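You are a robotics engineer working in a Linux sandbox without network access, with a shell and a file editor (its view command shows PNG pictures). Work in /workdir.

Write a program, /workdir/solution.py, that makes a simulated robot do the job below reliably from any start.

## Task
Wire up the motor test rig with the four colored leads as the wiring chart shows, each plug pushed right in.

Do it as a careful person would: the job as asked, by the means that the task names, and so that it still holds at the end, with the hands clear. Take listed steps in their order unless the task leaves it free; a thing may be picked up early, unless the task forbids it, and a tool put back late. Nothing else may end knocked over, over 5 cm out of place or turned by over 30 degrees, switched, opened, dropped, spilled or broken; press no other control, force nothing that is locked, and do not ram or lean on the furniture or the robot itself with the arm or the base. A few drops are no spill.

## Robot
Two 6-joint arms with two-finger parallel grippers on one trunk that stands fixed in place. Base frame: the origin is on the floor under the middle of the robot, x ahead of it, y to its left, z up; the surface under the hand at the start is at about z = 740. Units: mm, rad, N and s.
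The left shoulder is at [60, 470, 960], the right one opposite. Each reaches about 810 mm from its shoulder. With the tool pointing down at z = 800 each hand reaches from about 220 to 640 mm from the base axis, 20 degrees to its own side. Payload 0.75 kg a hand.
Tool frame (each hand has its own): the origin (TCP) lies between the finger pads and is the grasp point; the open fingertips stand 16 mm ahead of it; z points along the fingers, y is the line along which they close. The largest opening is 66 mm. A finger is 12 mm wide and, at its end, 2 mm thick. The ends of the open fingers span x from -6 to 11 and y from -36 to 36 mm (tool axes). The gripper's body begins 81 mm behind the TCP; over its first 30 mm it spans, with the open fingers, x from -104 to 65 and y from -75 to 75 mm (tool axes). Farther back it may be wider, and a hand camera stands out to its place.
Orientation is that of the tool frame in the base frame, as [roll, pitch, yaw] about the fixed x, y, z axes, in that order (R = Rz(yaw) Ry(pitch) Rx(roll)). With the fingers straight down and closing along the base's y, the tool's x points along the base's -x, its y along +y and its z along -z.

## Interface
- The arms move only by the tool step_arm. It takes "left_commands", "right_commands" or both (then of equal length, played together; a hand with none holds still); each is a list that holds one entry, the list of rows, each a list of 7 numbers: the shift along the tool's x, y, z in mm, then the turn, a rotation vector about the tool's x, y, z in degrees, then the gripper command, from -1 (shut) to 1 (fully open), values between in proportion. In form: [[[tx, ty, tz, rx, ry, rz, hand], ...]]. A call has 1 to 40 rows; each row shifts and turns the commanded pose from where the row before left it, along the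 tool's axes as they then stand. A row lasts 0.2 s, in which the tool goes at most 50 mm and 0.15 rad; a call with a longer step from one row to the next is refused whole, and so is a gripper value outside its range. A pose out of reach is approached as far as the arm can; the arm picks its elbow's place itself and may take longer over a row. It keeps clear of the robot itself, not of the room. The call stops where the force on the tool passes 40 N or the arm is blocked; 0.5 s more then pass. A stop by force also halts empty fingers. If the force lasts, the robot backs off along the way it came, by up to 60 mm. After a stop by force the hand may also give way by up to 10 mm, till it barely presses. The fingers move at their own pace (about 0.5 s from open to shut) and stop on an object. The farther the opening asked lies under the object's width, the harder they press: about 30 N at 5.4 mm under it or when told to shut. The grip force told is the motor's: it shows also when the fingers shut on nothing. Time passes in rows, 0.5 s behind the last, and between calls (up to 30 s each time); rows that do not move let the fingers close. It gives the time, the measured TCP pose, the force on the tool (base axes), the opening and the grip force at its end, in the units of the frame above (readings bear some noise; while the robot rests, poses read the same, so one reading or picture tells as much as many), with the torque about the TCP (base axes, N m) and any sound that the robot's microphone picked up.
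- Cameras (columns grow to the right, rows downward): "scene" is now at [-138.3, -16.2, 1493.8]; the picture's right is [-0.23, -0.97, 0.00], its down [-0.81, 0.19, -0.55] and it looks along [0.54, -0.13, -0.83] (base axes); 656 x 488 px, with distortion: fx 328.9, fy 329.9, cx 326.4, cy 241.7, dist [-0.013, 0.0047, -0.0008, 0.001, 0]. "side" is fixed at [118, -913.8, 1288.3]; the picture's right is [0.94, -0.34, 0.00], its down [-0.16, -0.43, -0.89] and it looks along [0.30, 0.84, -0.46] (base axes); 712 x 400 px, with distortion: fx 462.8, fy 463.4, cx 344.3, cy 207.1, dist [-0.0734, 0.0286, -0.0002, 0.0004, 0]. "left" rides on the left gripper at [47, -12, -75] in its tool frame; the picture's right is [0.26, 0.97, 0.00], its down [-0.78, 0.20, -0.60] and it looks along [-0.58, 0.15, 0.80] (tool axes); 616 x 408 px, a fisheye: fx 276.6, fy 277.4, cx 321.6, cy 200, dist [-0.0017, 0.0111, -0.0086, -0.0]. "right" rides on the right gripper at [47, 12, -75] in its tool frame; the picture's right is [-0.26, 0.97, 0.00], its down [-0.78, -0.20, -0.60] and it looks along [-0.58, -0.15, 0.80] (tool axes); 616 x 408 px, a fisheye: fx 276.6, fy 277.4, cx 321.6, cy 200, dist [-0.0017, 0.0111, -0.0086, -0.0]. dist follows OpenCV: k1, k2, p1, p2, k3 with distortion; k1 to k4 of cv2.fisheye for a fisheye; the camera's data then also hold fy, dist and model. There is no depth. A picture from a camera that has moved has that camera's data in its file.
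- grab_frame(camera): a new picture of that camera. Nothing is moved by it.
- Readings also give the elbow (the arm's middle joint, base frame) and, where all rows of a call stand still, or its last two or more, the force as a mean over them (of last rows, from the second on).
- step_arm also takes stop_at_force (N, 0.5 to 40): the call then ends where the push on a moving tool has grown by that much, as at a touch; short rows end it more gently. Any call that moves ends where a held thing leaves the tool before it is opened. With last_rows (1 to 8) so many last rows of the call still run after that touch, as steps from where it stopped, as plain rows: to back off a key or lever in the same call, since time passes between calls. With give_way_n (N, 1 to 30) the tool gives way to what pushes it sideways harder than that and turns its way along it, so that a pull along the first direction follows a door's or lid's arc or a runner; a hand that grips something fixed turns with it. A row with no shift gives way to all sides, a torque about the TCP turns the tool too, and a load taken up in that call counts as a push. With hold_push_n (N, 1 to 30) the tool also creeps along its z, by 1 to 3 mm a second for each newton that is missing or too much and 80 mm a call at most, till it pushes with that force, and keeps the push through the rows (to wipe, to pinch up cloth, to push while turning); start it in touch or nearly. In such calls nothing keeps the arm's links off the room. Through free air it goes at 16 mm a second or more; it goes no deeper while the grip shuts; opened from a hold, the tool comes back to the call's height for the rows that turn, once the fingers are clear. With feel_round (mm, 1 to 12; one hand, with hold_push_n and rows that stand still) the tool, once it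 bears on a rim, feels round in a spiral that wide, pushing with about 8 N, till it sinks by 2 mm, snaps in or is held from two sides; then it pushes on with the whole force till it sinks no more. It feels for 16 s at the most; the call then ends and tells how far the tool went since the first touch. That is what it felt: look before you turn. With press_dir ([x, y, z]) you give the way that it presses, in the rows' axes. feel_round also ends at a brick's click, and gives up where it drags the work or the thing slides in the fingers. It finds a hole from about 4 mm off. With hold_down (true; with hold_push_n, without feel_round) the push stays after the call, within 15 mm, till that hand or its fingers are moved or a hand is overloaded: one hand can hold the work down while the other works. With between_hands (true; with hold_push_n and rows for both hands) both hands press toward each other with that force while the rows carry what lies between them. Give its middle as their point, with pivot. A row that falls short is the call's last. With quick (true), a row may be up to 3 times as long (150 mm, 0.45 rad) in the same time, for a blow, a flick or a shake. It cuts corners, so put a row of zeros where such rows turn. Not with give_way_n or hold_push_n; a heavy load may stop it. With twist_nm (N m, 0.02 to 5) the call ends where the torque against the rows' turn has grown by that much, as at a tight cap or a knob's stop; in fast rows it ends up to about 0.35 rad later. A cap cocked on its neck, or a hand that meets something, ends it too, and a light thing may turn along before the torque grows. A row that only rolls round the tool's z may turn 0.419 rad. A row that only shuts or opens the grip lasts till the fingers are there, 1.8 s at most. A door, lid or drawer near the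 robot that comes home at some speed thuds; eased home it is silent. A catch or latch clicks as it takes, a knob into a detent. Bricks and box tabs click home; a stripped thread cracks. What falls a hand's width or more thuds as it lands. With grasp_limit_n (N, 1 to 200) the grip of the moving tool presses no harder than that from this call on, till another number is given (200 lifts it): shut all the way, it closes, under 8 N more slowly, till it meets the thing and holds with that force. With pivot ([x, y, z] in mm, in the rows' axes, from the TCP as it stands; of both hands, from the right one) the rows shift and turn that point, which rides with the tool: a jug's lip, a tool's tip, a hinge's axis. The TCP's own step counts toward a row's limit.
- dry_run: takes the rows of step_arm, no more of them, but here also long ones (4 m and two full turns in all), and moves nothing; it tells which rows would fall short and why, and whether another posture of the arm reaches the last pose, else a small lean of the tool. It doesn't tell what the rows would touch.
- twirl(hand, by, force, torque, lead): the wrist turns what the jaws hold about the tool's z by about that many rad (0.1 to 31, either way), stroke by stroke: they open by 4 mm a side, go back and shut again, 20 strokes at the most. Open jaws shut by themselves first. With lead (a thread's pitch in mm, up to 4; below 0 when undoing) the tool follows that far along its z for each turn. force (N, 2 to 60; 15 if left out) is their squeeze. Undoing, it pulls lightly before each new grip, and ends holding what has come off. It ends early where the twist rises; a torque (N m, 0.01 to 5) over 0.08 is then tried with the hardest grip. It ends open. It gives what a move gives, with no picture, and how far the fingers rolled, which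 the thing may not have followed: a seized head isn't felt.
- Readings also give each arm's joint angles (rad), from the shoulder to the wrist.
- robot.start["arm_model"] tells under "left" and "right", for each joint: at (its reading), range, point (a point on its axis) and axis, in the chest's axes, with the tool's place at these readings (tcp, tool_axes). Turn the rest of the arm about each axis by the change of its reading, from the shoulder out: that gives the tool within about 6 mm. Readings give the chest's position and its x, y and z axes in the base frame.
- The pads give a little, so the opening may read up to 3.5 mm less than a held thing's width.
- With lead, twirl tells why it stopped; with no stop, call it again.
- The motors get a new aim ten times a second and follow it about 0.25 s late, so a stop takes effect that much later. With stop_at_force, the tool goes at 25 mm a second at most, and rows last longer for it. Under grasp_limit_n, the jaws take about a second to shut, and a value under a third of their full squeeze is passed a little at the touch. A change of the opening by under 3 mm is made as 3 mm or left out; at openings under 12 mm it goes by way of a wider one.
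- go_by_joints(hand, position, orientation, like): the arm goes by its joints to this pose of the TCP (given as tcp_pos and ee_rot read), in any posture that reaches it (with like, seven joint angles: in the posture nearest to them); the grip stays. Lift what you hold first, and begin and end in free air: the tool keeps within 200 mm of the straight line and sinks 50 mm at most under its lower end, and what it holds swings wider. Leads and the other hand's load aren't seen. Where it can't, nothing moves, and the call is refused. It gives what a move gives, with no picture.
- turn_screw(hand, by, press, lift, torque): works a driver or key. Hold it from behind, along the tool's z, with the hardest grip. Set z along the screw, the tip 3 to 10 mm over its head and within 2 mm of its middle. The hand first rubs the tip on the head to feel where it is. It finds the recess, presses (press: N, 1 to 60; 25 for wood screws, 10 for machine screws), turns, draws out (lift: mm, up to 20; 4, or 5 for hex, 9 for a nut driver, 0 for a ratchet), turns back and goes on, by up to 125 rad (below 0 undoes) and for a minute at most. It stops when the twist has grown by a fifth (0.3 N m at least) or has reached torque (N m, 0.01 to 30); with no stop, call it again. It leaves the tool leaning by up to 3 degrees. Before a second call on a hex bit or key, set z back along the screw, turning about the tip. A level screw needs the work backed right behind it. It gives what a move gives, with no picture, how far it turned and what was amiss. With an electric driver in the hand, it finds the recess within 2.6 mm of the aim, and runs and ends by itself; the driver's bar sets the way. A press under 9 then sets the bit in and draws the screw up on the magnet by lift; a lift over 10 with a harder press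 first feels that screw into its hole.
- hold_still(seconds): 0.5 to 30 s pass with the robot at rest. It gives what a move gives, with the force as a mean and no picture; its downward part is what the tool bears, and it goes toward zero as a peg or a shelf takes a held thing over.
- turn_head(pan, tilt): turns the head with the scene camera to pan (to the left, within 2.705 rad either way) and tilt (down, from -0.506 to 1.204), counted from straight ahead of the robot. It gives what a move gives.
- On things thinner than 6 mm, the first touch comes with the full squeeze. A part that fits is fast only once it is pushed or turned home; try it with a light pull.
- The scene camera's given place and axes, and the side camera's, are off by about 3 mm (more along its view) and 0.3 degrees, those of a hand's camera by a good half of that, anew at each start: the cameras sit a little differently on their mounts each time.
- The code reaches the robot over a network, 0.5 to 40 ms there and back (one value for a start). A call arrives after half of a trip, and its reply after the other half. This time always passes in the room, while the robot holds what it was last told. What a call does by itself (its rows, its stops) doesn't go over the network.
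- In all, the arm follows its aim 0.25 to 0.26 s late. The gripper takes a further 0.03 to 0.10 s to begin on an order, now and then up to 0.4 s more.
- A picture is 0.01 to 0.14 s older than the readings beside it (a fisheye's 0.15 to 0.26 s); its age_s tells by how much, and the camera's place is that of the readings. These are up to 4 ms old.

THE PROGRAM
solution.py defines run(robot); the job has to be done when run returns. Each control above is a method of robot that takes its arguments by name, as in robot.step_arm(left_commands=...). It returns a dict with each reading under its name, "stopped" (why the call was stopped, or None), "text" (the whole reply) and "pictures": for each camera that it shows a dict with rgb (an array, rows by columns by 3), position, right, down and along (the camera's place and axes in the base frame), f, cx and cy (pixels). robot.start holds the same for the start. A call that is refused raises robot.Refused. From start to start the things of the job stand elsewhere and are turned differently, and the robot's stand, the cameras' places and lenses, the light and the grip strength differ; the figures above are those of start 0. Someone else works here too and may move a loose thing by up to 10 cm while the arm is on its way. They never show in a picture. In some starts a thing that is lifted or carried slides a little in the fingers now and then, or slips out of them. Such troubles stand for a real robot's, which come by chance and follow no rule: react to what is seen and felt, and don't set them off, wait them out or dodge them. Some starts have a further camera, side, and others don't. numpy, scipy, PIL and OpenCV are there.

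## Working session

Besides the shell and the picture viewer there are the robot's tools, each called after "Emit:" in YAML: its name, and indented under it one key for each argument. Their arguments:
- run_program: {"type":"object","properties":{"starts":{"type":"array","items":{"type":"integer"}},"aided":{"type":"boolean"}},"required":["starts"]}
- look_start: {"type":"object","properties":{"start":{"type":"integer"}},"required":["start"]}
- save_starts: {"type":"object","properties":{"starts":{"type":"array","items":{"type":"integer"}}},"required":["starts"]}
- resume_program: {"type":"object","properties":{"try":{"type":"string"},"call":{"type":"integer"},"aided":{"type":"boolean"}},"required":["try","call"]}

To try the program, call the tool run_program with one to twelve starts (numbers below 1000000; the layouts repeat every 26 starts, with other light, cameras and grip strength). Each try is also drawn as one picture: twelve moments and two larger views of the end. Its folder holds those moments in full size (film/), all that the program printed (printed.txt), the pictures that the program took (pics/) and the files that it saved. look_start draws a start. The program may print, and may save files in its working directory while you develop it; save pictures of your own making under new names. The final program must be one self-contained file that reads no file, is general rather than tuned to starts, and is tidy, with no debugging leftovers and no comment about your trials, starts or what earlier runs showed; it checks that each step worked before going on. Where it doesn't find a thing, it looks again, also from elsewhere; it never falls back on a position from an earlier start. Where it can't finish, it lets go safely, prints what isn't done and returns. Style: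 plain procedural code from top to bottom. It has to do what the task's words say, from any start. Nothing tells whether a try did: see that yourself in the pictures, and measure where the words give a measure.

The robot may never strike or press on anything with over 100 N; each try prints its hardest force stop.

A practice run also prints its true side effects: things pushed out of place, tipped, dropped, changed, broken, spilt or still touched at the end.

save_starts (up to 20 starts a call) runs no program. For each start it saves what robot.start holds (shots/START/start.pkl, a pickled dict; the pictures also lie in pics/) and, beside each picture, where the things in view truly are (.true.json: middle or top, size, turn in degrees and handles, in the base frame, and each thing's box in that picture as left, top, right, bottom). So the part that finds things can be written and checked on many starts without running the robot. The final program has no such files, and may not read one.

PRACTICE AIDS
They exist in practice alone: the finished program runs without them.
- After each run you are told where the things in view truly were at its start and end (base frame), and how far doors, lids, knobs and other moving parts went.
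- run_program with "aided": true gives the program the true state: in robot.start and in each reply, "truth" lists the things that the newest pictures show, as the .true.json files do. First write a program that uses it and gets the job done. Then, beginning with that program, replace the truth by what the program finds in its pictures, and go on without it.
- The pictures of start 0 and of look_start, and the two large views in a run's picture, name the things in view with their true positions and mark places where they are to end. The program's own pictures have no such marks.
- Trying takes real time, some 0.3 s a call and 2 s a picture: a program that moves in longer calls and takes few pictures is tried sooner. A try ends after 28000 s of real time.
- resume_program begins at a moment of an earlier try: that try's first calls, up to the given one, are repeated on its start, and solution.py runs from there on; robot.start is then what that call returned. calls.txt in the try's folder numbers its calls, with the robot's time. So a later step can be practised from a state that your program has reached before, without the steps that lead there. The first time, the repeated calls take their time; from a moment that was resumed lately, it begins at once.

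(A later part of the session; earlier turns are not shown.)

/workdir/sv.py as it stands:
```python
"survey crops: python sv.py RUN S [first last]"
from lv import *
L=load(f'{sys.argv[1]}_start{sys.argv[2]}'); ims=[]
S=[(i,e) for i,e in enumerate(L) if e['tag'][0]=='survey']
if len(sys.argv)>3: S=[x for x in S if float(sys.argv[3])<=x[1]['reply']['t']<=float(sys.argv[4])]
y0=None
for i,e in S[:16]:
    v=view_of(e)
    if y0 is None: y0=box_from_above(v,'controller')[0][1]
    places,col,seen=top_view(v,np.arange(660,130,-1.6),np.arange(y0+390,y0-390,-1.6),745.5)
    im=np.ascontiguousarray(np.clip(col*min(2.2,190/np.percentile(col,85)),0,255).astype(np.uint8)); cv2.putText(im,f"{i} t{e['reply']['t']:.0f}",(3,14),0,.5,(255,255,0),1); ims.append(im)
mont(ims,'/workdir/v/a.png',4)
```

Emit:
run_program:
  starts: [312,313,314,315,316,317,318,319,320,321,324,311]
  aided: false

```text
start 312: the program ran to its end; ended at 1109 s after 778 calls; force stops 0; side effects: none; picture: runs/056_start312/film.png
truly, at the start (base frame, mm): red lead middle [295.0, -43.0, 744.0]; red plug middle [400.0, 11.0, 745.0], turned -85.0 degrees; red plug middle [407.0, -79.0, 745.0], turned -85.0 degrees; black lead middle [343.0, -412.0, 743.0]; black plug middle [441.0, -349.0, 745.0], turned -80.0 degrees; black plug middle [458.0, -437.0, 745.0], turned -80.0 degrees; yellow lead middle [312.0, 26.0, 743.0]; yellow plug middle [426.0, 53.0, 745.0], turned -99.0 degrees; yellow plug middle [412.0, -36.0, 745.0], turned -99.0 degrees; blue lead middle [359.0, -179.0, 743.0]; blue plug middle [459.0, -117.0, 745.0], turned -81.0 degrees; blue plug middle [473.0, -206.0, 745.0], turned -81.0 degrees; bench supply middle [590.0, 99.0, 796.0], turned -89.0 degrees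; speed controller middle [584.0, -95.0, 789.0], turned -90.0 degrees; distance sensor middle [468.0, 375.0, 763.0], turned -90.0 degrees; motor stand middle [630.0, -294.0, 806.0], turned -84.0 degrees
truly, at the end (base frame, mm): red lead middle [410.0, 34.0, 760.0]; red plug middle [518.0, 80.0, 780.0], turned -90.0 degrees; red plug middle [512.0, -18.0, 780.0], turned -92.0 degrees; black lead middle [427.0, 19.0, 767.0]; black plug middle [511.0, -62.0, 780.0], turned 87.0 degrees; black plug middle [520.0, 124.0, 780.0], turned -90.0 degrees; yellow lead middle [453.0, -246.0, 769.0]; yellow plug middle [509.0, -118.0, 780.0], turned -92.0 degrees; yellow plug middle [566.0, -341.0, 780.0], turned -77.0 degrees; blue lead middle [435.0, -250.0, 759.0]; blue plug middle [508.0, -162.0, 780.0], turned -92.0 degrees; blue plug middle [557.0, -298.0, 780.0], turned -76.0 degrees; rover controller middle [339.0, 403.0, 749.0], turned -98.0 degrees; gear motor middle [338.0, 498.0, 751.0], turned -175.0 degrees; distance sensor middle [468.0, 375.0, 763.0], turned -90.0 degrees; lithium cell middle [474.0, 432.0, 755.0], turned -90.0 degrees
All eight plugs are home.

start 313: the program ran to its end; ended at 2049 s after 1554 calls; force stops 1, the hardest at 40 N; side effects: none; picture: runs/056_start313/film.png
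truly, at the start (base frame, mm): red lead middle [283.0, -22.0, 743.0]; red plug middle [373.0, 52.0, 745.0], turned -73.0 degrees; red plug middle [399.0, -34.0, 745.0], turned -73.0 degrees; black lead middle [298.0, -318.0, 743.0]; black plug middle [406.0, -273.0, 745.0], turned -90.0 degrees; black plug middle [406.0, -363.0, 745.0], turned -90.0 degrees; yellow lead middle [287.0, 221.0, 743.0]; yellow plug middle [404.0, 234.0, 745.0], turned -106.0 degrees; yellow plug middle [379.0, 148.0, 745.0], turned -106.0 degrees; blue lead middle [262.0, -165.0, 743.0]; blue plug middle [379.0, -152.0, 745.0], turned -106.0 degrees; blue plug middle [354.0, -238.0, 745.0], turned -106.0 degrees; motor stand middle [555.0, -300.0, 806.0], turned -93.0 degrees; bench supply middle [520.0, 104.0, 796.0], turned -91.0 degrees; speed controller middle [534.0, -88.0, 789.0], turned -93.0 degrees; wiring chart middle [749.0, -142.0, 873.0], turned -91.0 degrees
truly, at the end (base frame, mm): red lead middle [371.0, 174.0, 764.0]; red plug middle [445.0, 207.0, 780.0], turned -140.0 degrees; red plug middle [459.0, 55.0, 780.0], turned -105.0 degrees; black lead middle [399.0, 164.0, 784.0]; black plug middle [446.0, 13.0, 780.0], turned 72.0 degrees; black plug middle [480.0, 234.0, 780.0], turned 40.0 degrees; yellow lead middle [397.0, -178.0, 779.0]; yellow plug middle [430.0, -42.0, 780.0], turned -105.0 degrees; yellow plug middle [479.0, -323.0, 780.0], turned -92.0 degrees; blue lead middle [361.0, -178.0, 760.0]; blue plug middle [417.0, -83.0, 780.0], turned -107.0 degrees; blue plug middle [480.0, -280.0, 780.0], turned -15.0 degrees; rover controller middle [289.0, 403.0, 749.0], turned -98.0 degrees; gear motor middle [288.0, 498.0, 751.0], turned -175.0 degrees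; distance sensor middle [418.0, 375.0, 763.0], turned -90.0 degrees; lithium cell middle [424.0, 432.0, 755.0], turned -90.0 degrees
All eight plugs are home.

start 314: the program ran to its end; ended at 904 s after 675 calls; force stops 0; side effects: none; picture: runs/056_start314/film.png
truly, at the start (base frame, mm): red lead middle [267.0, 127.0, 743.0]; red plug middle [383.0, 112.0, 745.0], turned -120.0 degrees; red plug middle [338.0, 34.0, 745.0], turned -120.0 degrees; black lead middle [359.0, -347.0, 743.0]; black plug middle [430.0, -253.0, 745.0], turned -59.0 degrees; black plug middle [476.0, -331.0, 745.0], turned -59.0 degrees; yellow lead middle [304.0, 310.0, 743.0]; yellow plug middle [420.0, 297.0, 745.0], turned -119.0 degrees; yellow plug middle [377.0, 219.0, 745.0], turned -119.0 degrees; blue lead middle [314.0, -152.0, 743.0]; blue plug middle [401.0, -72.0, 745.0], turned -70.0 degrees; blue plug middle [431.0, -157.0, 745.0], turned -70.0 degrees; motor stand middle [568.0, -216.0, 806.0], turned -103.0 degrees; speed controller middle [532.0, -7.0, 789.0], turned -91.0 degrees; bench supply middle [569.0, 204.0, 796.0], turned -67.0 degrees; red thumb nut middle [434.0, -608.0, 837.0], turned -90.0 degrees
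truly, at the end (base frame, mm): red lead middle [385.0, 123.0, 761.0]; red plug middle [511.0, 156.0, 780.0], turned -67.0 degrees; red plug middle [459.0, 67.0, 780.0], turned -91.0 degrees; black lead middle [377.0, 110.0, 764.0]; black plug middle [457.0, 23.0, 780.0], turned 89.0 degrees; black plug middle [494.0, 197.0, 780.0], turned 113.0 degrees; yellow lead middle [378.0, -129.0, 763.0]; yellow plug middle [490.0, -216.0, 780.0], turned 76.0 degrees; yellow plug middle [456.0, -33.0, 780.0], turned 85.0 degrees; blue lead middle [373.0, -126.0, 766.0]; blue plug middle [455.0, -77.0, 780.0], turned -91.0 degrees; blue plug middle [501.0, -174.0, 780.0], turned -104.0 degrees; rover controller middle [289.0, 503.0, 749.0], turned -98.0 degrees; distance sensor middle [418.0, 475.0, 763.0], turned -90.0 degrees; lithium cell middle [424.0, 532.0, 755.0], turned -90.0 degrees; gear motor middle [288.0, 598.0, 751.0], turned -175.0 degrees
truly, parts that move: motor pinion turns from 0 (shut) to 360 (open) degrees: 0 at the start, 0 to 0 on the way, 0 at the end
All eight plugs are home.

start 315: the program ran to its end; ended at 1101 s after 808 calls; force stops 0; side effects: none; picture: runs/056_start315/film.png
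truly, at the start (base frame, mm): red lead middle [324.0, 43.0, 744.0]; red plug middle [431.0, 90.0, 745.0], turned -89.0 degrees; red plug middle [433.0, 0.0, 745.0], turned -89.0 degrees; black lead middle [260.0, -199.0, 743.0]; black plug middle [376.0, -218.0, 745.0], turned -122.0 degrees; black plug middle [328.0, -295.0, 745.0], turned -122.0 degrees; yellow lead middle [316.0, 277.0, 743.0]; yellow plug middle [432.0, 259.0, 745.0], turned -122.0 degrees; yellow plug middle [385.0, 182.0, 745.0], turned -122.0 degrees; blue lead middle [309.0, 14.0, 743.0]; blue plug middle [422.0, 50.0, 745.0], turned -91.0 degrees; blue plug middle [412.0, -39.0, 745.0], turned -97.0 degrees; bench supply middle [569.0, 198.0, 796.0], turned -85.0 degrees; motor stand middle [544.0, -236.0, 806.0], turned -116.0 degrees; speed controller middle [563.0, 3.0, 789.0], turned -89.0 degrees; distance sensor middle [418.0, 475.0, 763.0], turned -90.0 degrees
truly, at the end (base frame, mm): red lead middle [392.0, 129.0, 761.0]; red plug middle [500.0, 173.0, 780.0], turned -86.0 degrees; red plug middle [496.0, 85.0, 780.0], turned -94.0 degrees; black lead middle [395.0, 129.0, 766.0]; black plug middle [494.0, 41.0, 780.0], turned 87.0 degrees; black plug middle [497.0, 216.0, 780.0], turned 94.0 degrees; yellow lead middle [384.0, -106.0, 766.0]; yellow plug middle [466.0, -227.0, 780.0], turned 65.0 degrees; yellow plug middle [491.0, -15.0, 780.0], turned 86.0 degrees; blue lead middle [385.0, -103.0, 764.0]; blue plug middle [488.0, -59.0, 780.0], turned -94.0 degrees; blue plug middle [484.0, -187.0, 780.0], turned -114.0 degrees; rover controller middle [289.0, 503.0, 749.0], turned -98.0 degrees; distance sensor middle [418.0, 475.0, 763.0], turned -90.0 degrees; lithium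 cell middle [424.0, 532.0, 755.0], turned -90.0 degrees; gear motor middle [288.0, 598.0, 751.0], turned -175.0 degrees
truly, parts that move: motor pinion turns from 0 (shut) to 360 (open) degrees: 0 at the start, 0 to 0 on the way, 0 at the end
All eight plugs are home.

start 316: the program ran to its end; ended at 955 s after 742 calls; force stops 0; side effects: none; picture: runs/056_start316/film.png
truly, at the start (base frame, mm): red lead middle [292.0, 38.0, 743.0]; red plug middle [408.0, 57.0, 745.0], turned -104.0 degrees; red plug middle [387.0, -30.0, 745.0], turned -104.0 degrees; black lead middle [300.0, -411.0, 743.0]; black plug middle [377.0, -323.0, 745.0], turned -64.0 degrees; black plug middle [417.0, -403.0, 745.0], turned -64.0 degrees; yellow lead middle [247.0, 101.0, 744.0]; yellow plug middle [323.0, 189.0, 745.0], turned -63.0 degrees; yellow plug middle [364.0, 110.0, 746.0], turned -65.0 degrees; blue lead middle [326.0, -231.0, 743.0]; blue plug middle [404.0, -144.0, 745.0], turned -64.0 degrees; blue plug middle [442.0, -225.0, 745.0], turned -64.0 degrees; bench supply middle [550.0, 105.0, 796.0], turned -97.0 degrees; speed controller middle [560.0, -88.0, 789.0], turned -88.0 degrees; motor stand middle [568.0, -289.0, 806.0], turned -100.0 degrees; distance sensor middle [418.0, 375.0, 763.0], turned -90.0 degrees
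truly, at the end (base frame, mm): red lead middle [376.0, 38.0, 760.0]; red plug middle [476.0, 93.0, 780.0], turned -97.0 degrees; red plug middle [484.0, -17.0, 780.0], turned -89.0 degrees; black lead middle [390.0, 46.0, 766.0]; black plug middle [483.0, 136.0, 780.0], turned -97.0 degrees; black plug middle [486.0, -61.0, 780.0], turned -89.0 degrees; yellow lead middle [390.0, -212.0, 767.0]; yellow plug middle [491.0, -302.0, 780.0], turned 81.0 degrees; yellow plug middle [487.0, -117.0, 780.0], turned 92.0 degrees; blue lead middle [388.0, -207.0, 760.0]; blue plug middle [488.0, -161.0, 780.0], turned -88.0 degrees; blue plug middle [498.0, -258.0, 780.0], turned -99.0 degrees; rover controller middle [289.0, 403.0, 749.0], turned -98.0 degrees; gear motor middle [288.0, 498.0, 751.0], turned -175.0 degrees; distance sensor middle [418.0, 375.0, 763.0], turned -90.0 degrees; lithium cell middle [424.0, 432.0, 755.0], turned -90.0 degrees
All eight plugs are home.

start 317: the program ran to its end; ended at 965 s after 712 calls; force stops 0; side effects: none; picture: runs/056_start317/film.png
truly, at the start (base frame, mm): red lead middle [250.0, 49.0, 743.0]; red plug middle [356.0, 100.0, 745.0], turned -87.0 degrees; red plug middle [361.0, 10.0, 745.0], turned -87.0 degrees; black lead middle [267.0, -264.0, 743.0]; black plug middle [335.0, -169.0, 745.0], turned -59.0 degrees; black plug middle [383.0, -245.0, 745.0], turned -58.0 degrees; yellow lead middle [257.0, 212.0, 743.0]; yellow plug middle [357.0, 274.0, 745.0], turned -81.0 degrees; yellow plug middle [371.0, 185.0, 745.0], turned -81.0 degrees; blue lead middle [295.0, -176.0, 744.0]; blue plug middle [379.0, -94.0, 745.0], turned -68.0 degrees; blue plug middle [412.0, -178.0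, 745.0], turned -68.0 degrees; bench supply middle [530.0, 197.0, 796.0], turned -95.0 degrees; speed controller middle [525.0, -15.0, 789.0], turned -97.0 degrees; motor stand middle [557.0, -219.0, 806.0], turned -104.0 degrees; wiring chart middle [720.0, 118.0, 873.0], turned -90.0 degrees
truly, at the end (base frame, mm): red lead middle [353.0, 135.0, 765.0]; red plug middle [456.0, 183.0, 780.0], turned -96.0 degrees; red plug middle [457.0, 62.0, 780.0], turned -90.0 degrees; black lead middle [362.0, 132.0, 772.0]; black plug middle [453.0, 19.0, 780.0], turned 84.0 degrees; black plug middle [461.0, 227.0, 780.0], turned 84.0 degrees; yellow lead middle [368.0, -137.0, 767.0]; yellow plug middle [478.0, -227.0, 780.0], turned 78.0 degrees; yellow plug middle [447.0, -37.0, 780.0], turned 125.0 degrees; blue lead middle [362.0, -133.0, 760.0]; blue plug middle [442.0, -81.0, 780.0], turned -96.0 degrees; blue plug middle [487.0, -184.0, 780.0], turned -102.0 degrees; rover controller middle [289.0, 503.0, 749.0], turned -98.0 degrees; distance sensor middle [418.0, 475.0, 763.0], turned -90.0 degrees; lithium cell middle [424.0, 532.0, 755.0], turned -90.0 degrees; gear motor middle [288.0, 598.0, 751.0], turned -175.0 degrees
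truly, parts that move: motor pinion turns from 0 (shut) to 360 (open) degrees: 0 at the start, 0 to 0 on the way, 0 at the end
All eight plugs are home.

start 318: the program ran to its end; ended at 953 s after 736 calls; force stops 0; side effects: none; picture: runs/056_start318/film.png
truly, at the start (base frame, mm): red lead middle [347.0, -87.0, 744.0]; red plug middle [448.0, -34.0, 745.0], turned -85.0 degrees; red plug middle [461.0, -122.0, 745.0], turned -87.0 degrees; black lead middle [348.0, -281.0, 743.0]; black plug middle [455.0, -231.0, 745.0], turned -87.0 degrees; black plug middle [459.0, -321.0, 745.0], turned -87.0 degrees; yellow lead middle [316.0, 99.0, 743.0]; yellow plug middle [423.0, 145.0, 745.0], turned -89.0 degrees; yellow plug middle [425.0, 55.0, 745.0], turned -89.0 degrees; blue lead middle [338.0, -133.0, 743.0]; blue plug middle [444.0, -84.0, 745.0], turned -87.0 degrees; blue plug middle [448.0, -174.0, 745.0], turned -88.0 degrees; bench supply middle [618.0, 136.0, 796.0], turned -88.0 degrees; speed controller middle [597.0, -64.0, 789.0], turned -101.0 degrees; motor stand middle [591.0, -273.0, 806.0], turned -111.0 degrees; distance sensor middle [468.0, 425.0, 763.0], turned -90.0 degrees
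truly, at the end (base frame, mm): red lead middle [440.0, 77.0, 761.0]; red plug middle [548.0, 113.0, 780.0], turned -88.0 degrees; red plug middle [542.0, 23.0, 780.0], turned -102.0 degrees; black lead middle [439.0, 78.0, 766.0]; black plug middle [533.0, -20.0, 780.0], turned 77.0 degrees; black plug middle [547.0, 157.0, 780.0], turned 91.0 degrees; yellow lead middle [433.0, -155.0, 802.0]; yellow plug middle [512.0, -278.0, 780.0], turned -107.0 degrees; yellow plug middle [521.0, -75.0, 780.0], turned 78.0 degrees; blue lead middle [418.0, -156.0, 761.0]; blue plug middle [512.0, -118.0, 780.0], turned -102.0 degrees; blue plug middle [525.0, -236.0, 780.0], turned -107.0 degrees; rover controller middle [339.0, 453.0, 749.0], turned -98.0 degrees; gear motor middle [338.0, 548.0, 751.0], turned -175.0 degrees; distance sensor middle [468.0, 425.0, 763.0], turned -90.0 degrees; lithium cell middle [474.0, 482.0, 755.0], turned -90.0 degrees
truly, parts that move: motor pinion turns from 0 (shut) to 360 (open) degrees: 0 at the start, 0 to 0 on the way, 0 at the end
All eight plugs are home.

start 319: the program ran to its end; ended at 921 s after 697 calls; force stops 0; side effects: none; picture: runs/056_start319/film.png
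truly, at the start (base frame, mm): red lead middle [325.0, -36.0, 743.0]; red plug middle [409.0, 46.0, 745.0], turned -68.0 degrees; red plug middle [442.0, -38.0, 745.0], turned -68.0 degrees; black lead middle [360.0, -257.0, 744.0]; black plug middle [474.0, -284.0, 745.0], turned -125.0 degrees; black plug middle [422.0, -357.0, 745.0], turned -126.0 degrees; yellow lead middle [361.0, 251.0, 743.0]; yellow plug middle [478.0, 267.0, 745.0], turned -105.0 degrees; yellow plug middle [454.0, 180.0, 745.0], turned -105.0 degrees; blue lead middle [367.0, -181.0, 743.0]; blue plug middle [479.0, -144.0, 745.0], turned -94.0 degrees; blue plug middle [470.0, -232.0, 746.0], turned -95.0 degrees; bench supply middle [597.0, 157.0, 796.0], turned -89.0 degrees; speed controller middle [606.0, -52.0, 789.0], turned -98.0 degrees; motor stand middle [614.0, -275.0, 806.0], turned -123.0 degrees; distance sensor middle [468.0, 425.0, 763.0], turned -90.0 degrees
truly, at the end (base frame, mm): red lead middle [427.0, 85.0, 764.0]; red plug middle [526.0, 137.0, 780.0], turned -90.0 degrees; red plug middle [540.0, 25.0, 780.0], turned -96.0 degrees; black lead middle [445.0, 73.0, 762.0]; black plug middle [526.0, 181.0, 780.0], turned -90.0 degrees; black plug middle [534.0, -19.0, 780.0], turned -96.0 degrees; yellow lead middle [436.0, -150.0, 762.0]; yellow plug middle [530.0, -74.0, 780.0], turned -96.0 degrees; yellow plug middle [537.0, -252.0, 780.0], turned -123.0 degrees; blue lead middle [445.0, -139.0, 759.0]; blue plug middle [525.0, -118.0, 780.0], turned -96.0 degrees; blue plug middle [561.0, -215.0, 780.0], turned -123.0 degrees; rover controller middle [339.0, 453.0, 749.0], turned -98.0 degrees; gear motor middle [338.0, 548.0, 751.0], turned -175.0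 degrees; distance sensor middle [468.0, 425.0, 763.0], turned -90.0 degrees; lithium cell middle [474.0, 482.0, 755.0], turned -90.0 degrees
All eight plugs are home.

start 320: the program ran to its end; ended at 895 s after 675 calls; force stops 0; side effects: none; picture: runs/056_start320/film.png
truly, at the start (base frame, mm): red lead middle [295.0, 116.0, 743.0]; red plug middle [403.0, 162.0, 745.0], turned -90.0 degrees; red plug middle [403.0, 72.0, 745.0], turned -90.0 degrees; black lead middle [245.0, -268.0, 743.0]; black plug middle [340.0, -199.0, 745.0], turned -76.0 degrees; black plug middle [361.0, -287.0, 745.0], turned -76.0 degrees; yellow lead middle [270.0, 314.0, 743.0]; yellow plug middle [387.0, 307.0, 745.0], turned -116.0 degrees; yellow plug middle [348.0, 226.0, 745.0], turned -116.0 degrees; blue lead middle [314.0, 7.0, 743.0]; blue plug middle [431.0, 0.0, 745.0], turned -116.0 degrees; blue plug middle [392.0, -81.0, 745.0], turned -116.0 degrees; motor stand middle [518.0, -183.0, 806.0], turned -89.0 degrees; speed controller middle [548.0, 13.0, 789.0], turned -89.0 degrees; bench supply middle [549.0, 206.0, 796.0], turned -87.0 degrees; distance sensor middle [418.0, 475.0, 763.0], turned -90.0 degrees
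truly, at the end (base frame, mm): red lead middle [371.0, 135.0, 760.0]; red plug middle [479.0, 185.0, 780.0], turned -89.0 degrees; red plug middle [473.0, 86.0, 780.0], turned -90.0 degrees; black lead middle [379.0, 143.0, 765.0]; black plug middle [478.0, 228.0, 780.0], turned -89.0 degrees; black plug middle [472.0, 42.0, 780.0], turned -116.0 degrees; yellow lead middle [362.0, -110.0, 770.0]; yellow plug middle [473.0, -14.0, 780.0], turned -94.0 degrees; yellow plug middle [443.0, -209.0, 780.0], turned -88.0 degrees; blue lead middle [354.0, -111.0, 763.0]; blue plug middle [473.0, -58.0, 780.0], turned -90.0 degrees; blue plug middle [442.0, -166.0, 780.0], turned -88.0 degrees; rover controller middle [289.0, 503.0, 749.0], turned -98.0 degrees; distance sensor middle [418.0, 475.0, 763.0], turned -90.0 degrees; lithium cell middle [424.0, 532.0, 755.0], turned -90.0 degrees; gear motor middle [288.0, 598.0, 751.0], turned -175.0 degrees
truly, parts that move: motor pinion turns from 0 (shut) to 360 (open) degrees: 0 at the start, 0 to 0 on the way, 0 at the end
All eight plugs are home.

start 321: the program ran to its end; ended at 1193 s after 931 calls; force stops 0; side effects: none; picture: runs/056_start321/film.png
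truly, at the start (base frame, mm): red lead middle [248.0, 163.0, 743.0]; red plug middle [365.0, 148.0, 745.0], turned -120.0 degrees; red plug middle [320.0, 70.0, 745.0], turned -120.0 degrees; black lead middle [244.0, -226.0, 743.0]; black plug middle [340.0, -159.0, 745.0], turned -78.0 degrees; black plug middle [359.0, -247.0, 745.0], turned -78.0 degrees; yellow lead middle [241.0, 303.0, 743.0]; yellow plug middle [358.0, 296.0, 745.0], turned -116.0 degrees; yellow plug middle [319.0, 215.0, 745.0], turned -116.0 degrees; blue lead middle [253.0, -16.0, 743.0]; blue plug middle [370.0, -30.0, 745.0], turned -120.0 degrees; blue plug middle [325.0, -108.0, 745.0], turned -120.0 degrees; motor stand middle [516.0, -170.0, 806.0], turned -104.0 degrees; speed controller middle [514.0, 52.0, 789.0], turned -93.0 degrees; bench supply middle [515.0, 250.0, 796.0], turned -97.0 degrees; wiring chart middle [712.0, 53.0, 873.0], turned -91.0 degrees
truly, at the end (base frame, mm): red lead middle [337.0, 195.0, 761.0]; red plug middle [441.0, 237.0, 780.0], turned -97.0 degrees; red plug middle [441.0, 128.0, 780.0], turned -93.0 degrees; black lead middle [346.0, 192.0, 767.0]; black plug middle [446.0, 281.0, 780.0], turned -97.0 degrees; black plug middle [438.0, 84.0, 780.0], turned -93.0 degrees; yellow lead middle [344.0, -76.0, 767.0]; yellow plug middle [439.0, -182.0, 780.0], turned 80.0 degrees; yellow plug middle [436.0, 28.0, 780.0], turned 86.0 degrees; blue lead middle [336.0, -73.0, 760.0]; blue plug middle [433.0, -16.0, 780.0], turned -93.0 degrees; blue plug middle [447.0, -139.0, 780.0], turned -100.0 degrees; red thumb nut middle [384.0, -558.0, 837.0], turned -90.0 degrees; distance sensor middle [368.0, 525.0, 763.0], turned -90.0 degrees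; motor pinion middle [384.0, -588.0, 781.0], turned to 0.0 degrees (shut 0.0, open 360.0); rover controller middle [239.0, 553.0, 749.0], turned -98.0 degrees
truly, parts that move: motor pinion turns from 0 (shut) to 360 (open) degrees: 0 at the start, 0 to 0 on the way, 0 at the end
All eight plugs are home.

start 324: the program ran to its end; ended at 1377 s after 1067 calls; force stops 1, the hardest at 45 N; side effects: none; picture: runs/056_start324/film.png
truly, at the start (base frame, mm): red lead middle [332.0, -51.0, 744.0]; red plug middle [439.0, 7.0, 745.0], turned -81.0 degrees; red plug middle [441.0, -88.0, 745.0], turned -85.0 degrees; black lead middle [343.0, -387.0, 743.0]; black plug middle [435.0, -314.0, 745.0], turned -74.0 degrees; black plug middle [460.0, -400.0, 745.0], turned -74.0 degrees; yellow lead middle [337.0, 186.0, 743.0]; yellow plug middle [451.0, 160.0, 745.0], turned -125.0 degrees; yellow plug middle [399.0, 87.0, 745.0], turned -125.0 degrees; blue lead middle [309.0, -129.0, 744.0]; blue plug middle [426.0, -131.0, 746.0], turned -112.0 degrees; blue plug middle [389.0, -215.0, 745.0], turned -116.0 degrees; bench supply middle [577.0, 114.0, 796.0], turned -85.0 degrees; motor stand middle [613.0, -320.0, 806.0], turned -99.0 degrees; speed controller middle [599.0, -98.0, 789.0], turned -90.0 degrees; distance sensor middle [468.0, 375.0, 763.0], turned -90.0 degrees
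truly, at the end (base frame, mm): red lead middle [427.0, 1.0, 768.0]; red plug middle [507.0, 89.0, 780.0], turned -86.0 degrees; red plug middle [526.0, -26.0, 780.0], turned 90.0 degrees; black lead middle [478.0, 8.0, 779.0]; black plug middle [527.0, -70.0, 780.0], turned -90.0 degrees; black plug middle [503.0, 133.0, 780.0], turned -86.0 degrees; yellow lead middle [435.0, -223.0, 760.0]; yellow plug middle [526.0, -126.0, 780.0], turned -90.0 degrees; yellow plug middle [537.0, -324.0, 780.0], turned -102.0 degrees; blue lead middle [432.0, -229.0, 761.0]; blue plug middle [527.0, -170.0, 780.0], turned -90.0 degrees; blue plug middle [545.0, -280.0, 780.0], turned -102.0 degrees; rover controller middle [339.0, 403.0, 749.0], turned -98.0 degrees; gear motor middle [338.0, 498.0, 751.0], turned -175.0 degrees; distance sensor middle [468.0, 375.0, 763.0], turned -90.0 degrees; lithium cell middle [474.0, 432.0, 755.0], turned -90.0 degrees
All eight plugs are home.

start 311: the program ran to its end; ended at 995 s after 781 calls; force stops 0; side effects: none; picture: runs/056_start311/film.png
truly, at the start (base frame, mm): red lead middle [297.0, 74.0, 743.0]; red plug middle [383.0, 155.0, 745.0], turned -69.0 degrees; red plug middle [415.0, 71.0, 745.0], turned -69.0 degrees; black lead middle [305.0, -197.0, 743.0]; black plug middle [422.0, -204.0, 745.0], turned -116.0 degrees; black plug middle [383.0, -285.0, 745.0], turned -116.0 degrees; yellow lead middle [270.0, 231.0, 743.0]; yellow plug middle [371.0, 290.0, 745.0], turned -82.0 degrees; yellow plug middle [383.0, 201.0, 745.0], turned -82.0 degrees; blue lead middle [264.0, -79.0, 743.0]; blue plug middle [351.0, 0.0, 745.0], turned -71.0 degrees; blue plug middle [381.0, -85.0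, 745.0], turned -71.0 degrees; bench supply middle [544.0, 206.0, 796.0], turned -74.0 degrees; speed controller middle [556.0, -10.0, 789.0], turned -85.0 degrees; motor stand middle [536.0, -211.0, 806.0], turned -92.0 degrees; distance sensor middle [418.0, 475.0, 763.0], turned -90.0 degrees
truly, at the end (base frame, mm): red lead middle [374.0, 95.0, 761.0]; red plug middle [481.0, 165.0, 780.0], turned -74.0 degrees; red plug middle [474.0, 55.0, 780.0], turned -85.0 degrees; black lead middle [376.0, 98.0, 766.0]; black plug middle [478.0, 11.0, 780.0], turned 95.0 degrees; black plug middle [468.0, 207.0, 780.0], turned 106.0 degrees; yellow lead middle [374.0, -143.0, 765.0]; yellow plug middle [459.0, -234.0, 780.0], turned 89.0 degrees; yellow plug middle [483.0, -45.0, 780.0], turned -135.0 degrees; blue lead middle [370.0, -135.0, 758.0]; blue plug middle [486.0, -89.0, 780.0], turned -85.0 degrees; blue plug middle [461.0, -190.0, 780.0], turned -91.0 degrees; rover controller middle [289.0, 503.0, 749.0], turned -98.0 degrees; distance sensor middle [418.0, 475.0, 763.0], turned -90.0 degrees; lithium cell middle [424.0, 532.0, 755.0], turned -90.0 degrees; gear motor middle [288.0, 598.0, 751.0], turned -175.0 degrees
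truly, parts that move: motor pinion turns from 0 (shut) to 360 (open) degrees: 0 at the start, 0 to 0 on the way, 0 at the end
All eight plugs are home.
```

```bash
cd /workdir; for s in 313 324; do echo "#### $s"; grep '^==\|plan\|RESULT\|way\|caught\|^ box\|   !' runs/056_start$s/dbg.txt | grep -v 'snap' | sed 's/array//g; s/  */ /g' | cut -c1-150 | awk '/^==/{printf "\n"} {printf "%s | ",$0}' | cut -c1-420; done
```

```text
#### 313
 box supply [469.6 106.8 740. ] -1 0.86 |  box controller [478.5 -83.8 740. ] -3 0.95 |  box motor [ 498.8 -295.7 740. ] -3 0.96 | 
== red 6 [(([406., -34.]), 20, 1.11), (([382., 54.]), 20, 1.09)] |  plan right [406. -34. 745.5] 20 tilt 0.25 False ('controller', 'IN+') (([362. , -96. , 745.5]), -60) 5.4 | RESULT relay | 
== red 54 [(([378., -92.]), -20, 1.11), (([382., 54.]), 20, 1.07)] |  plan left [382. 54. 745.5] 20 tilt 0.62 False ('supply', '+') 0 1.9 | RESULT in + | 
== red 136 [(([378., -90.]), -70, 1.06)] |  plan left [378. -90. 745.5] -70 tilt 0.55 False ('controller', 'IN+') 0 1.8 | RESULT in IN+ | 
== blue 254 [(([ 360., -238.]), -20, 1.09), (([ 388., -152.]), -20, 1.08)] |  plan right [ 388. -152. 745.5] -20 tilt 0.45 False ('controller', 'OUT B') 0.15 2.8 | RESULT in OUT B | 
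== blue 357 [(([ 360., -248.]), -50, 1.13)] |  plan right [ 360. -248. 745.5] -50 tilt 0.45 False ('motor', 'M1') 0 0.7 | RESULT in M1 | 
== black 449 [(([ 412., -362.]), 0, 1.18), (([ 410., -274.]), 0, 1.16)] |  plan right [ 412. -362. 745.5] 0 tilt 0 True ('supply', '-') (([266. , 48. , 745.5]), -90) 8.5 | RESULT relay | 
== black 497 [(([ 306., -190.]), -80, 1.25), (([272., 56.]), -100, 0.76)] |  plan right [ 306. -190. 745.5] -80 tilt 0.25 False ('supply', '-') (([338. , -96. , 745.5]), -90) 6.3 |  in the way {'blue': 51} | RESULT not taken | 
== black 512 [(([ 306., -190.]), -80, 1.25), (([272., 56.]), -100, 0.77)] |  plan right [ 306. -190. 745.5] -80 tilt 0.25 False ('supply', '-') (([338. , -96. , 745.5]), -90) 6.3 |  in the way {'blue': 45} | RESULT not taken | 
== black 528 [(([ 306., -190.]), -80, 1.25), (([270., 50.]), -100, 0.77)] |  plan right [ 294. -136. 745.5] -80 tilt 0.25 False None (([370. , -60. , 745.5]), -80) -5.2 | RESULT tug True | 
== black 564 [(([ 396., -114.]), -40, 1.14), (([268., 52.]), -110, 0.83)] |  plan right [ 396. -114. 745.5] -40 tilt 0.45 False ('controller', 'IN-') 0 5.2 | RESULT not in True |  box controller [492.1 -80.3 740. ] -7 0.88 | 
== inspect ('controller', 'IN-') 693 | RESULT not in False | 
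== inspect ('controller', 'IN-') 719 | RESULT not in False | 
== yellow 746 [(([412., 236.]), -10, 1.09), (([386., 150.]), -10, 1.05)] |  plan left [386. 150. 745.5] -10 tilt 0.55 False ('motor', 'M2') (([ 314. , -120. , 745.5]), -60) 5.7 | RESULT relay | 
== yellow 790 [(([ 324., -118.]), -60, 1.11), (([394., 170.]), 40, 1.05)] |  plan right [ 324. -118. 745.5] -60 tilt 0.45 False ('motor', 'M2') 0 1.4 | RESULT in M2 | 
== yellow 880 [(([ 254., -130.]), 120, 1.1)] |  plan right [ 254. -130. 745.5] 120 tilt 0.62 False ('controller', 'OUT A') 0.15 6.6 | RESULT in OUT A | 
== black 993 [(([446., -64.]), 0, 1.08), (([270., -40.]), 130, 0.63)] |  plan right [446. -64. 745.5] 0 tilt 0.62 False ('controller', 'IN-') 0.15 10.6 | RESULT in IN- | 
== black 1102 [(([310., 26.]), 60, 1.08)] |  plan left [310. 26. 745.5] 60 tilt 0.35 False ('supply', '-') -0.15 2.9 |  in the way {'red': 6, 'black': 21} | RESULT not taken | 
== black 1118 [(([310., 24.]), 60, 1.06)] |  plan left [310. 24. 745.5] 60 tilt 0.35 False ('supply', '-') -0.15 3.2 |  in the way {'red': 4, 'black': 6} | RESULT not in True | 
== black 1261 [(([376., 148.]), -170, 1.25)] |  plan left [376. 148. 745.5] -170 tilt 0.25 False ('supply', '-') (([314. , 24. , 745.5]), -90) 4.1 | RESULT not taken | 
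== black 1282 [(([376., 148.]), -170, 1.24)] |  plan left [376. 148. 745.5] -170 tilt 0.25 False ('supply', '-') (([314. , 24. , 745.5]), -90) 4.1 |  in the way {'black': 16} | RESULT not taken | 
== black 1304 [(([376., 148.]), -170, 1.25)] |  plan left [422. 164. 745.5] -20 tilt 0.25 False None (([330. , 120. , 745.5]), -20) 0.7 | RESULT tug False | 
== black 1331 [(([380., 148.]), -170, 1.21)] |  plan left [444. 152. 745.5] -50 tilt 0.4 False None (([390. , 140. , 745.5]), -50) 4.9 | RESULT tug False | 
== black 1342 [(([380., 148.]), -170, 1.22)] |  plan left [414. 106. 745.5] -140 tilt 0.55 True None (([370. , 80. , 745.5]), -140) 17.9 | RESULT tug False | 
== black 1356 [(([380., 148.]), -170, 1.23)] |  plan left [380. 148. 745.5] -170 tilt 0.12 False ('supply', '-') (([314. , 24. , 745.5]), -90) 4.3 |  plan left [385.1 152.5 745.5] 20 tilt 0.45 False ('supply', '-') 0 0.5 |  in the way {'red': 21} | RESULT not in True | 
== black 1496 [(([314., 66.]), -110, 1.01)] |  plan left [314. 66. 745.5] -110 tilt 0.45 False ('supply', '-') 0 0.5 | RESULT not taken | 
== black 1512 [(([314., 68.]), -110, 1.04)] |  plan left [314. 68. 745.5] -110 tilt 0.45 False ('supply', '-') 0 0.5 |  plan left [310.2 84.2 745.5] -141 tilt 0.45 False ('supply', '-') 0 0.5 | RESULT not taken | 
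== black 1533 [(([298., 64.]), -110, 1.08)] |  plan left [326. 116. 745.5] -150 tilt 0.25 False None (([290. , 0. , 745.5]), -150) 6.5 | RESULT tug False |  ! left 1563 ['stopped in row 12 (left hand): the force on the tool passed its limit at 40 N (the readings are from after the stop); the commanded pos |  box supply [438.6 212.6 740. ] -34 0.48 |  box supply [459.2 207.8 740. ] -40 0.82 |  box controller [459.2 -1
== black 1572 [(([300., 66.]), -110, 1.08)] |  plan left [348. 128. 745.5] -160 tilt 0.4 True None (([310. , 160. , 745.5]), -160) 15.6 | RESULT tug False | 
== black 1594 [(([298., 64.]), -110, 1.12)] |  plan left [338. 220. 745.5] -120 tilt 0.25 False None (([290. , 120. , 745.5]), -120) 25.2 | RESULT tug False | 
== black 1613 [(([298., 64.]), -110, 1.16)] |  plan left [298. 64. 745.5] -110 tilt 0.45 False ('supply', '-') -0.3 1.4 | RESULT not in True | 
== black 1840 [(([316., -16.]), -60, 1.14)] |  plan left [316. -16. 745.5] -60 tilt 0.35 False ('supply', '-') -0.15 1.6 | RESULT in - | 
== final 2014 | 
#### 324
 box supply [517.1 111.4 740. ] 6 0.91 |  box controller [533. -95.2 740. ] 0 0.93 |  box motor [ 545.8 -305.7 740. ] -9 0.97 | 
== red 6 [(([438., 10.]), 10, 1.09), (([438., -86.]), 0, 1.08)] |  plan left [438. 10. 745.5] 10 tilt 0.62 False ('supply', '+') 0 2.4 | RESULT in + | 
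== red 97 [(([446., -94.]), -20, 1.06)] |  plan right [446. -94. 745.5] -20 tilt 0.25 False ('controller', 'IN+') (([338. , -96. , 745.5]), -60) 6.4 |  in the way {'blue': 158} | RESULT not taken | 
== blue 114 [(([ 432., -110.]), -40, 1.12), (([ 386., -210.]), -40, 1.08)] |  plan right [ 386. -210. 745.5] -40 tilt 0.45 False ('motor', 'M1') 0 0.5 | RESULT in M1 | 
== blue 208 [(([ 470., -116.]), -20, 1.01)] |  plan right [ 470. -116. 745.5] -20 tilt 0.45 False ('controller', 'OUT B') 0 3.4 |  in the way {'red': 59} | RESULT not taken | 
== red 226 [(([474., -96.]), 0, 0.98)] |  plan right [474. -96. 745.5] 0 tilt 0.45 False ('controller', 'IN+') 0.15 8.6 |  in the way {'blue': 141} | RESULT not taken | 
== blue 243 [(([ 470., -116.]), -20, 1.01)] |  plan right [ 470. -116. 745.5] -20 tilt 0.45 False ('controller', 'OUT B') 0 3.4 |  in the way {'red': 62} | RESULT not taken | 
== red 258 [(([474., -96.]), 0, 0.97)] |  plan right [474. -96. 745.5] 0 tilt 0.45 False ('controller', 'IN+') 0.15 8.6 |  in the way {'blue': 165} | RESULT not taken | 
== blue 275 [(([ 470., -116.]), -20, 1.01)] |  plan right [ 360. -152. 745.5] -90 tilt 0.25 False None (([ 330. , -240. , 745.5]), -90) -3.8 | RESULT tug True | 
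== blue 313 [(([ 432., -146.]), -20, 1.0)] |  plan right [ 432. -146. 745.5] -20 tilt 0.45 False ('controller', 'OUT B') 0 3.4 |  in the way {'red': 72} | RESULT not taken | 
== red 328 [(([ 436., -124.]), 10, 0.99)] |  plan right [ 436. -124. 745.5] 10 tilt 0.45 False ('controller', 'IN+') 0.15 8.6 |  in the way {'blue': 139} | RESULT not taken | 
== blue 344 [(([ 432., -146.]), -20, 1.0)] |  plan right [ 432. -146. 745.5] -20 tilt 0.45 False ('controller', 'OUT B') 0 3.4 |  in the way {'red': 75} | RESULT not taken | 
== red 359 [(([ 436., -124.]), 10, 0.99)] |  plan right [ 436. -124. 745.5] 10 tilt 0.45 False ('controller', 'IN+') 0.15 8.6 |  in the way {'blue': 132} | RESULT not taken | 
== blue 376 [(([ 432., -146.]), -20, 1.0)] |  plan right [ 334. -198. 745.5] -90 tilt 0.25 False None (([ 330. , -280. , 745.5]), -90) -3.1 | RESULT tug True | 
== blue 415 [(([ 434., -310.]), 20, 0.62)] |  plan right [ 434. -310. 745.5] 20 tilt 0.25 False ('controller', 'OUT B') (([ 482. , -168. , 745.5]), 30) 7.8 |  plan right [ 432.2 -313.7 745.5] -136 tilt 0.12 True ('controller', 'OUT B') (([410. , -96. , 745.5]), 90) 8.2 | RESULT no approach | 
== blue 426 [(([ 356., -164.]), -120, 0.56)] |  plan right [ 356. -164. 745.5] -120 tilt 0.25 True ('controller', 'OUT B') (([434. , -96. , 745.5]), -30) 8.1 |  plan right [ 367.9 -148.9 745.5] 70 tilt 0.35 False ('controller', 'OUT B') 0.15 4.2 |  in the way {'red': 43} |  ! right 457 ['stopped in row 10 (right hand): the force on the tool passed its limit at 45 N (the readings are from after the stop); the commande
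== red 476 [(([460., -18.]), 120, 1.07)] |  plan left [460. -18. 745.5] 120 tilt 0.4 True ('controller', 'IN+') (([290. , 72. , 745.5]), -90) 8.7 | RESULT relay |  ! left 512 ['stopped in row 3 (left hand): the arm was blocked; the commanded pose is now the measured one'] | 
== red 520 [(([442., -10.]), 110, 1.07)] |  plan left [442. -10. 745.5] 110 tilt 0.4 True ('controller', 'IN+') (([362. , 168. , 745.5]), 30) 9.6 | RESULT relay | 
== red 573 [(([388., 136.]), 100, 1.06)] |  plan left [388. 136. 745.5] 100 tilt 0.35 False ('controller', 'IN+') -0.3 7.9 | RESULT in IN+ | 
== yellow 681 [(([448., 164.]), -30, 1.09), (([394., 88.]), -30, 1.08)] |  plan left [394. 88. 745.5] -30 tilt 0.25 False ('motor', 'M2') (([314. , -72. , 745.5]), -60) 4.8 | RESULT relay | 
== yellow 727 [(([316., -68.]), -60, 1.11), (([454., 162.]), 10, 1.08)] |  plan right [316. -68. 745.5] -60 tilt 0.45 False ('motor', 'M2') 0 0.6 | RESULT in M2 | 
== yellow 818 [(([ 318., -170.]), 100, 1.1)] |  plan right [ 318. -170. 745.5] 100 tilt 0.45 False ('controller', 'OUT A') 0 4.6 | RESULT in OUT A | 
== black 903 [(([ 454., -396.]), 20, 1.22), (([ 430., -310.]), 20, 1.21)] |  plan right [ 454. -396. 745.5] 20 tilt 0.25 False ('supply', '-') (([314. , 72. , 745.5]), 60) 12.8 | RESULT relay | 
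== black 950 [(([ 396., -280.]), -80, 1.22), (([304., 76.]), 100, 1.22)] |  plan left [304. 76. 745.5] 100 tilt 0.35 False ('supply', '-') -0.15 3.5 | RESULT in - | 
== black 1033 [(([ 266., -104.]), -130, 1.06)] |  plan right [ 266. -104. 745.5] -130 tilt 0 True ('controller', 'IN-') (([314. , 0. , 745.5]), 90) 10.3 | RESULT relay | 
== black 1085 [(([296., 16.]), 130, 0.72)] |  plan right [356. -32. 745.5] -10 tilt 0.25 False None (([ 370. , -100. , 745.5]), -10) -0.5 | RESULT tug True | 
== black 1122 [(([ 302., -124.]), -170, 1.18)] |  plan right [ 302. -124. 745.5] -170 tilt 0.45 False ('controller', 'IN-') 0 5.3 | RESULT in IN- | 
== blue 1209 [(([428., -74.]), 40, 1.1)] |  plan right [ 384. -110. 745.5] -130 tilt 0.12 True None (([ 310. , -220. , 745.5]), -130) -2.0 | RESULT tug True | 
== blue 1244 [(([ 354., -174.]), 50, 1.12)] |  plan right [ 354. -174. 745.5] 50 tilt 0.35 False ('controller', 'OUT B') 0.15 6.8 | RESULT in OUT B | 
== final 1346 | 
```

```bash
cd /workdir; python sv.py 056 313 >/dev/null; grep -c caught runs/056_*/dbg.txt | tr '\n' ' '
```

```text
runs/056_start311/dbg.txt:0 runs/056_start312/dbg.txt:0 runs/056_start313/dbg.txt:0 runs/056_start314/dbg.txt:0 runs/056_start315/dbg.txt:0 runs/056_start316/dbg.txt:0 runs/056_start317/dbg.txt:0 runs/056_start318/dbg.txt:0 runs/056_start319/dbg.txt:0 runs/056_start320/dbg.txt:0 runs/056_start321/dbg.txt:0 runs/056_start324/dbg.txt:0 
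```

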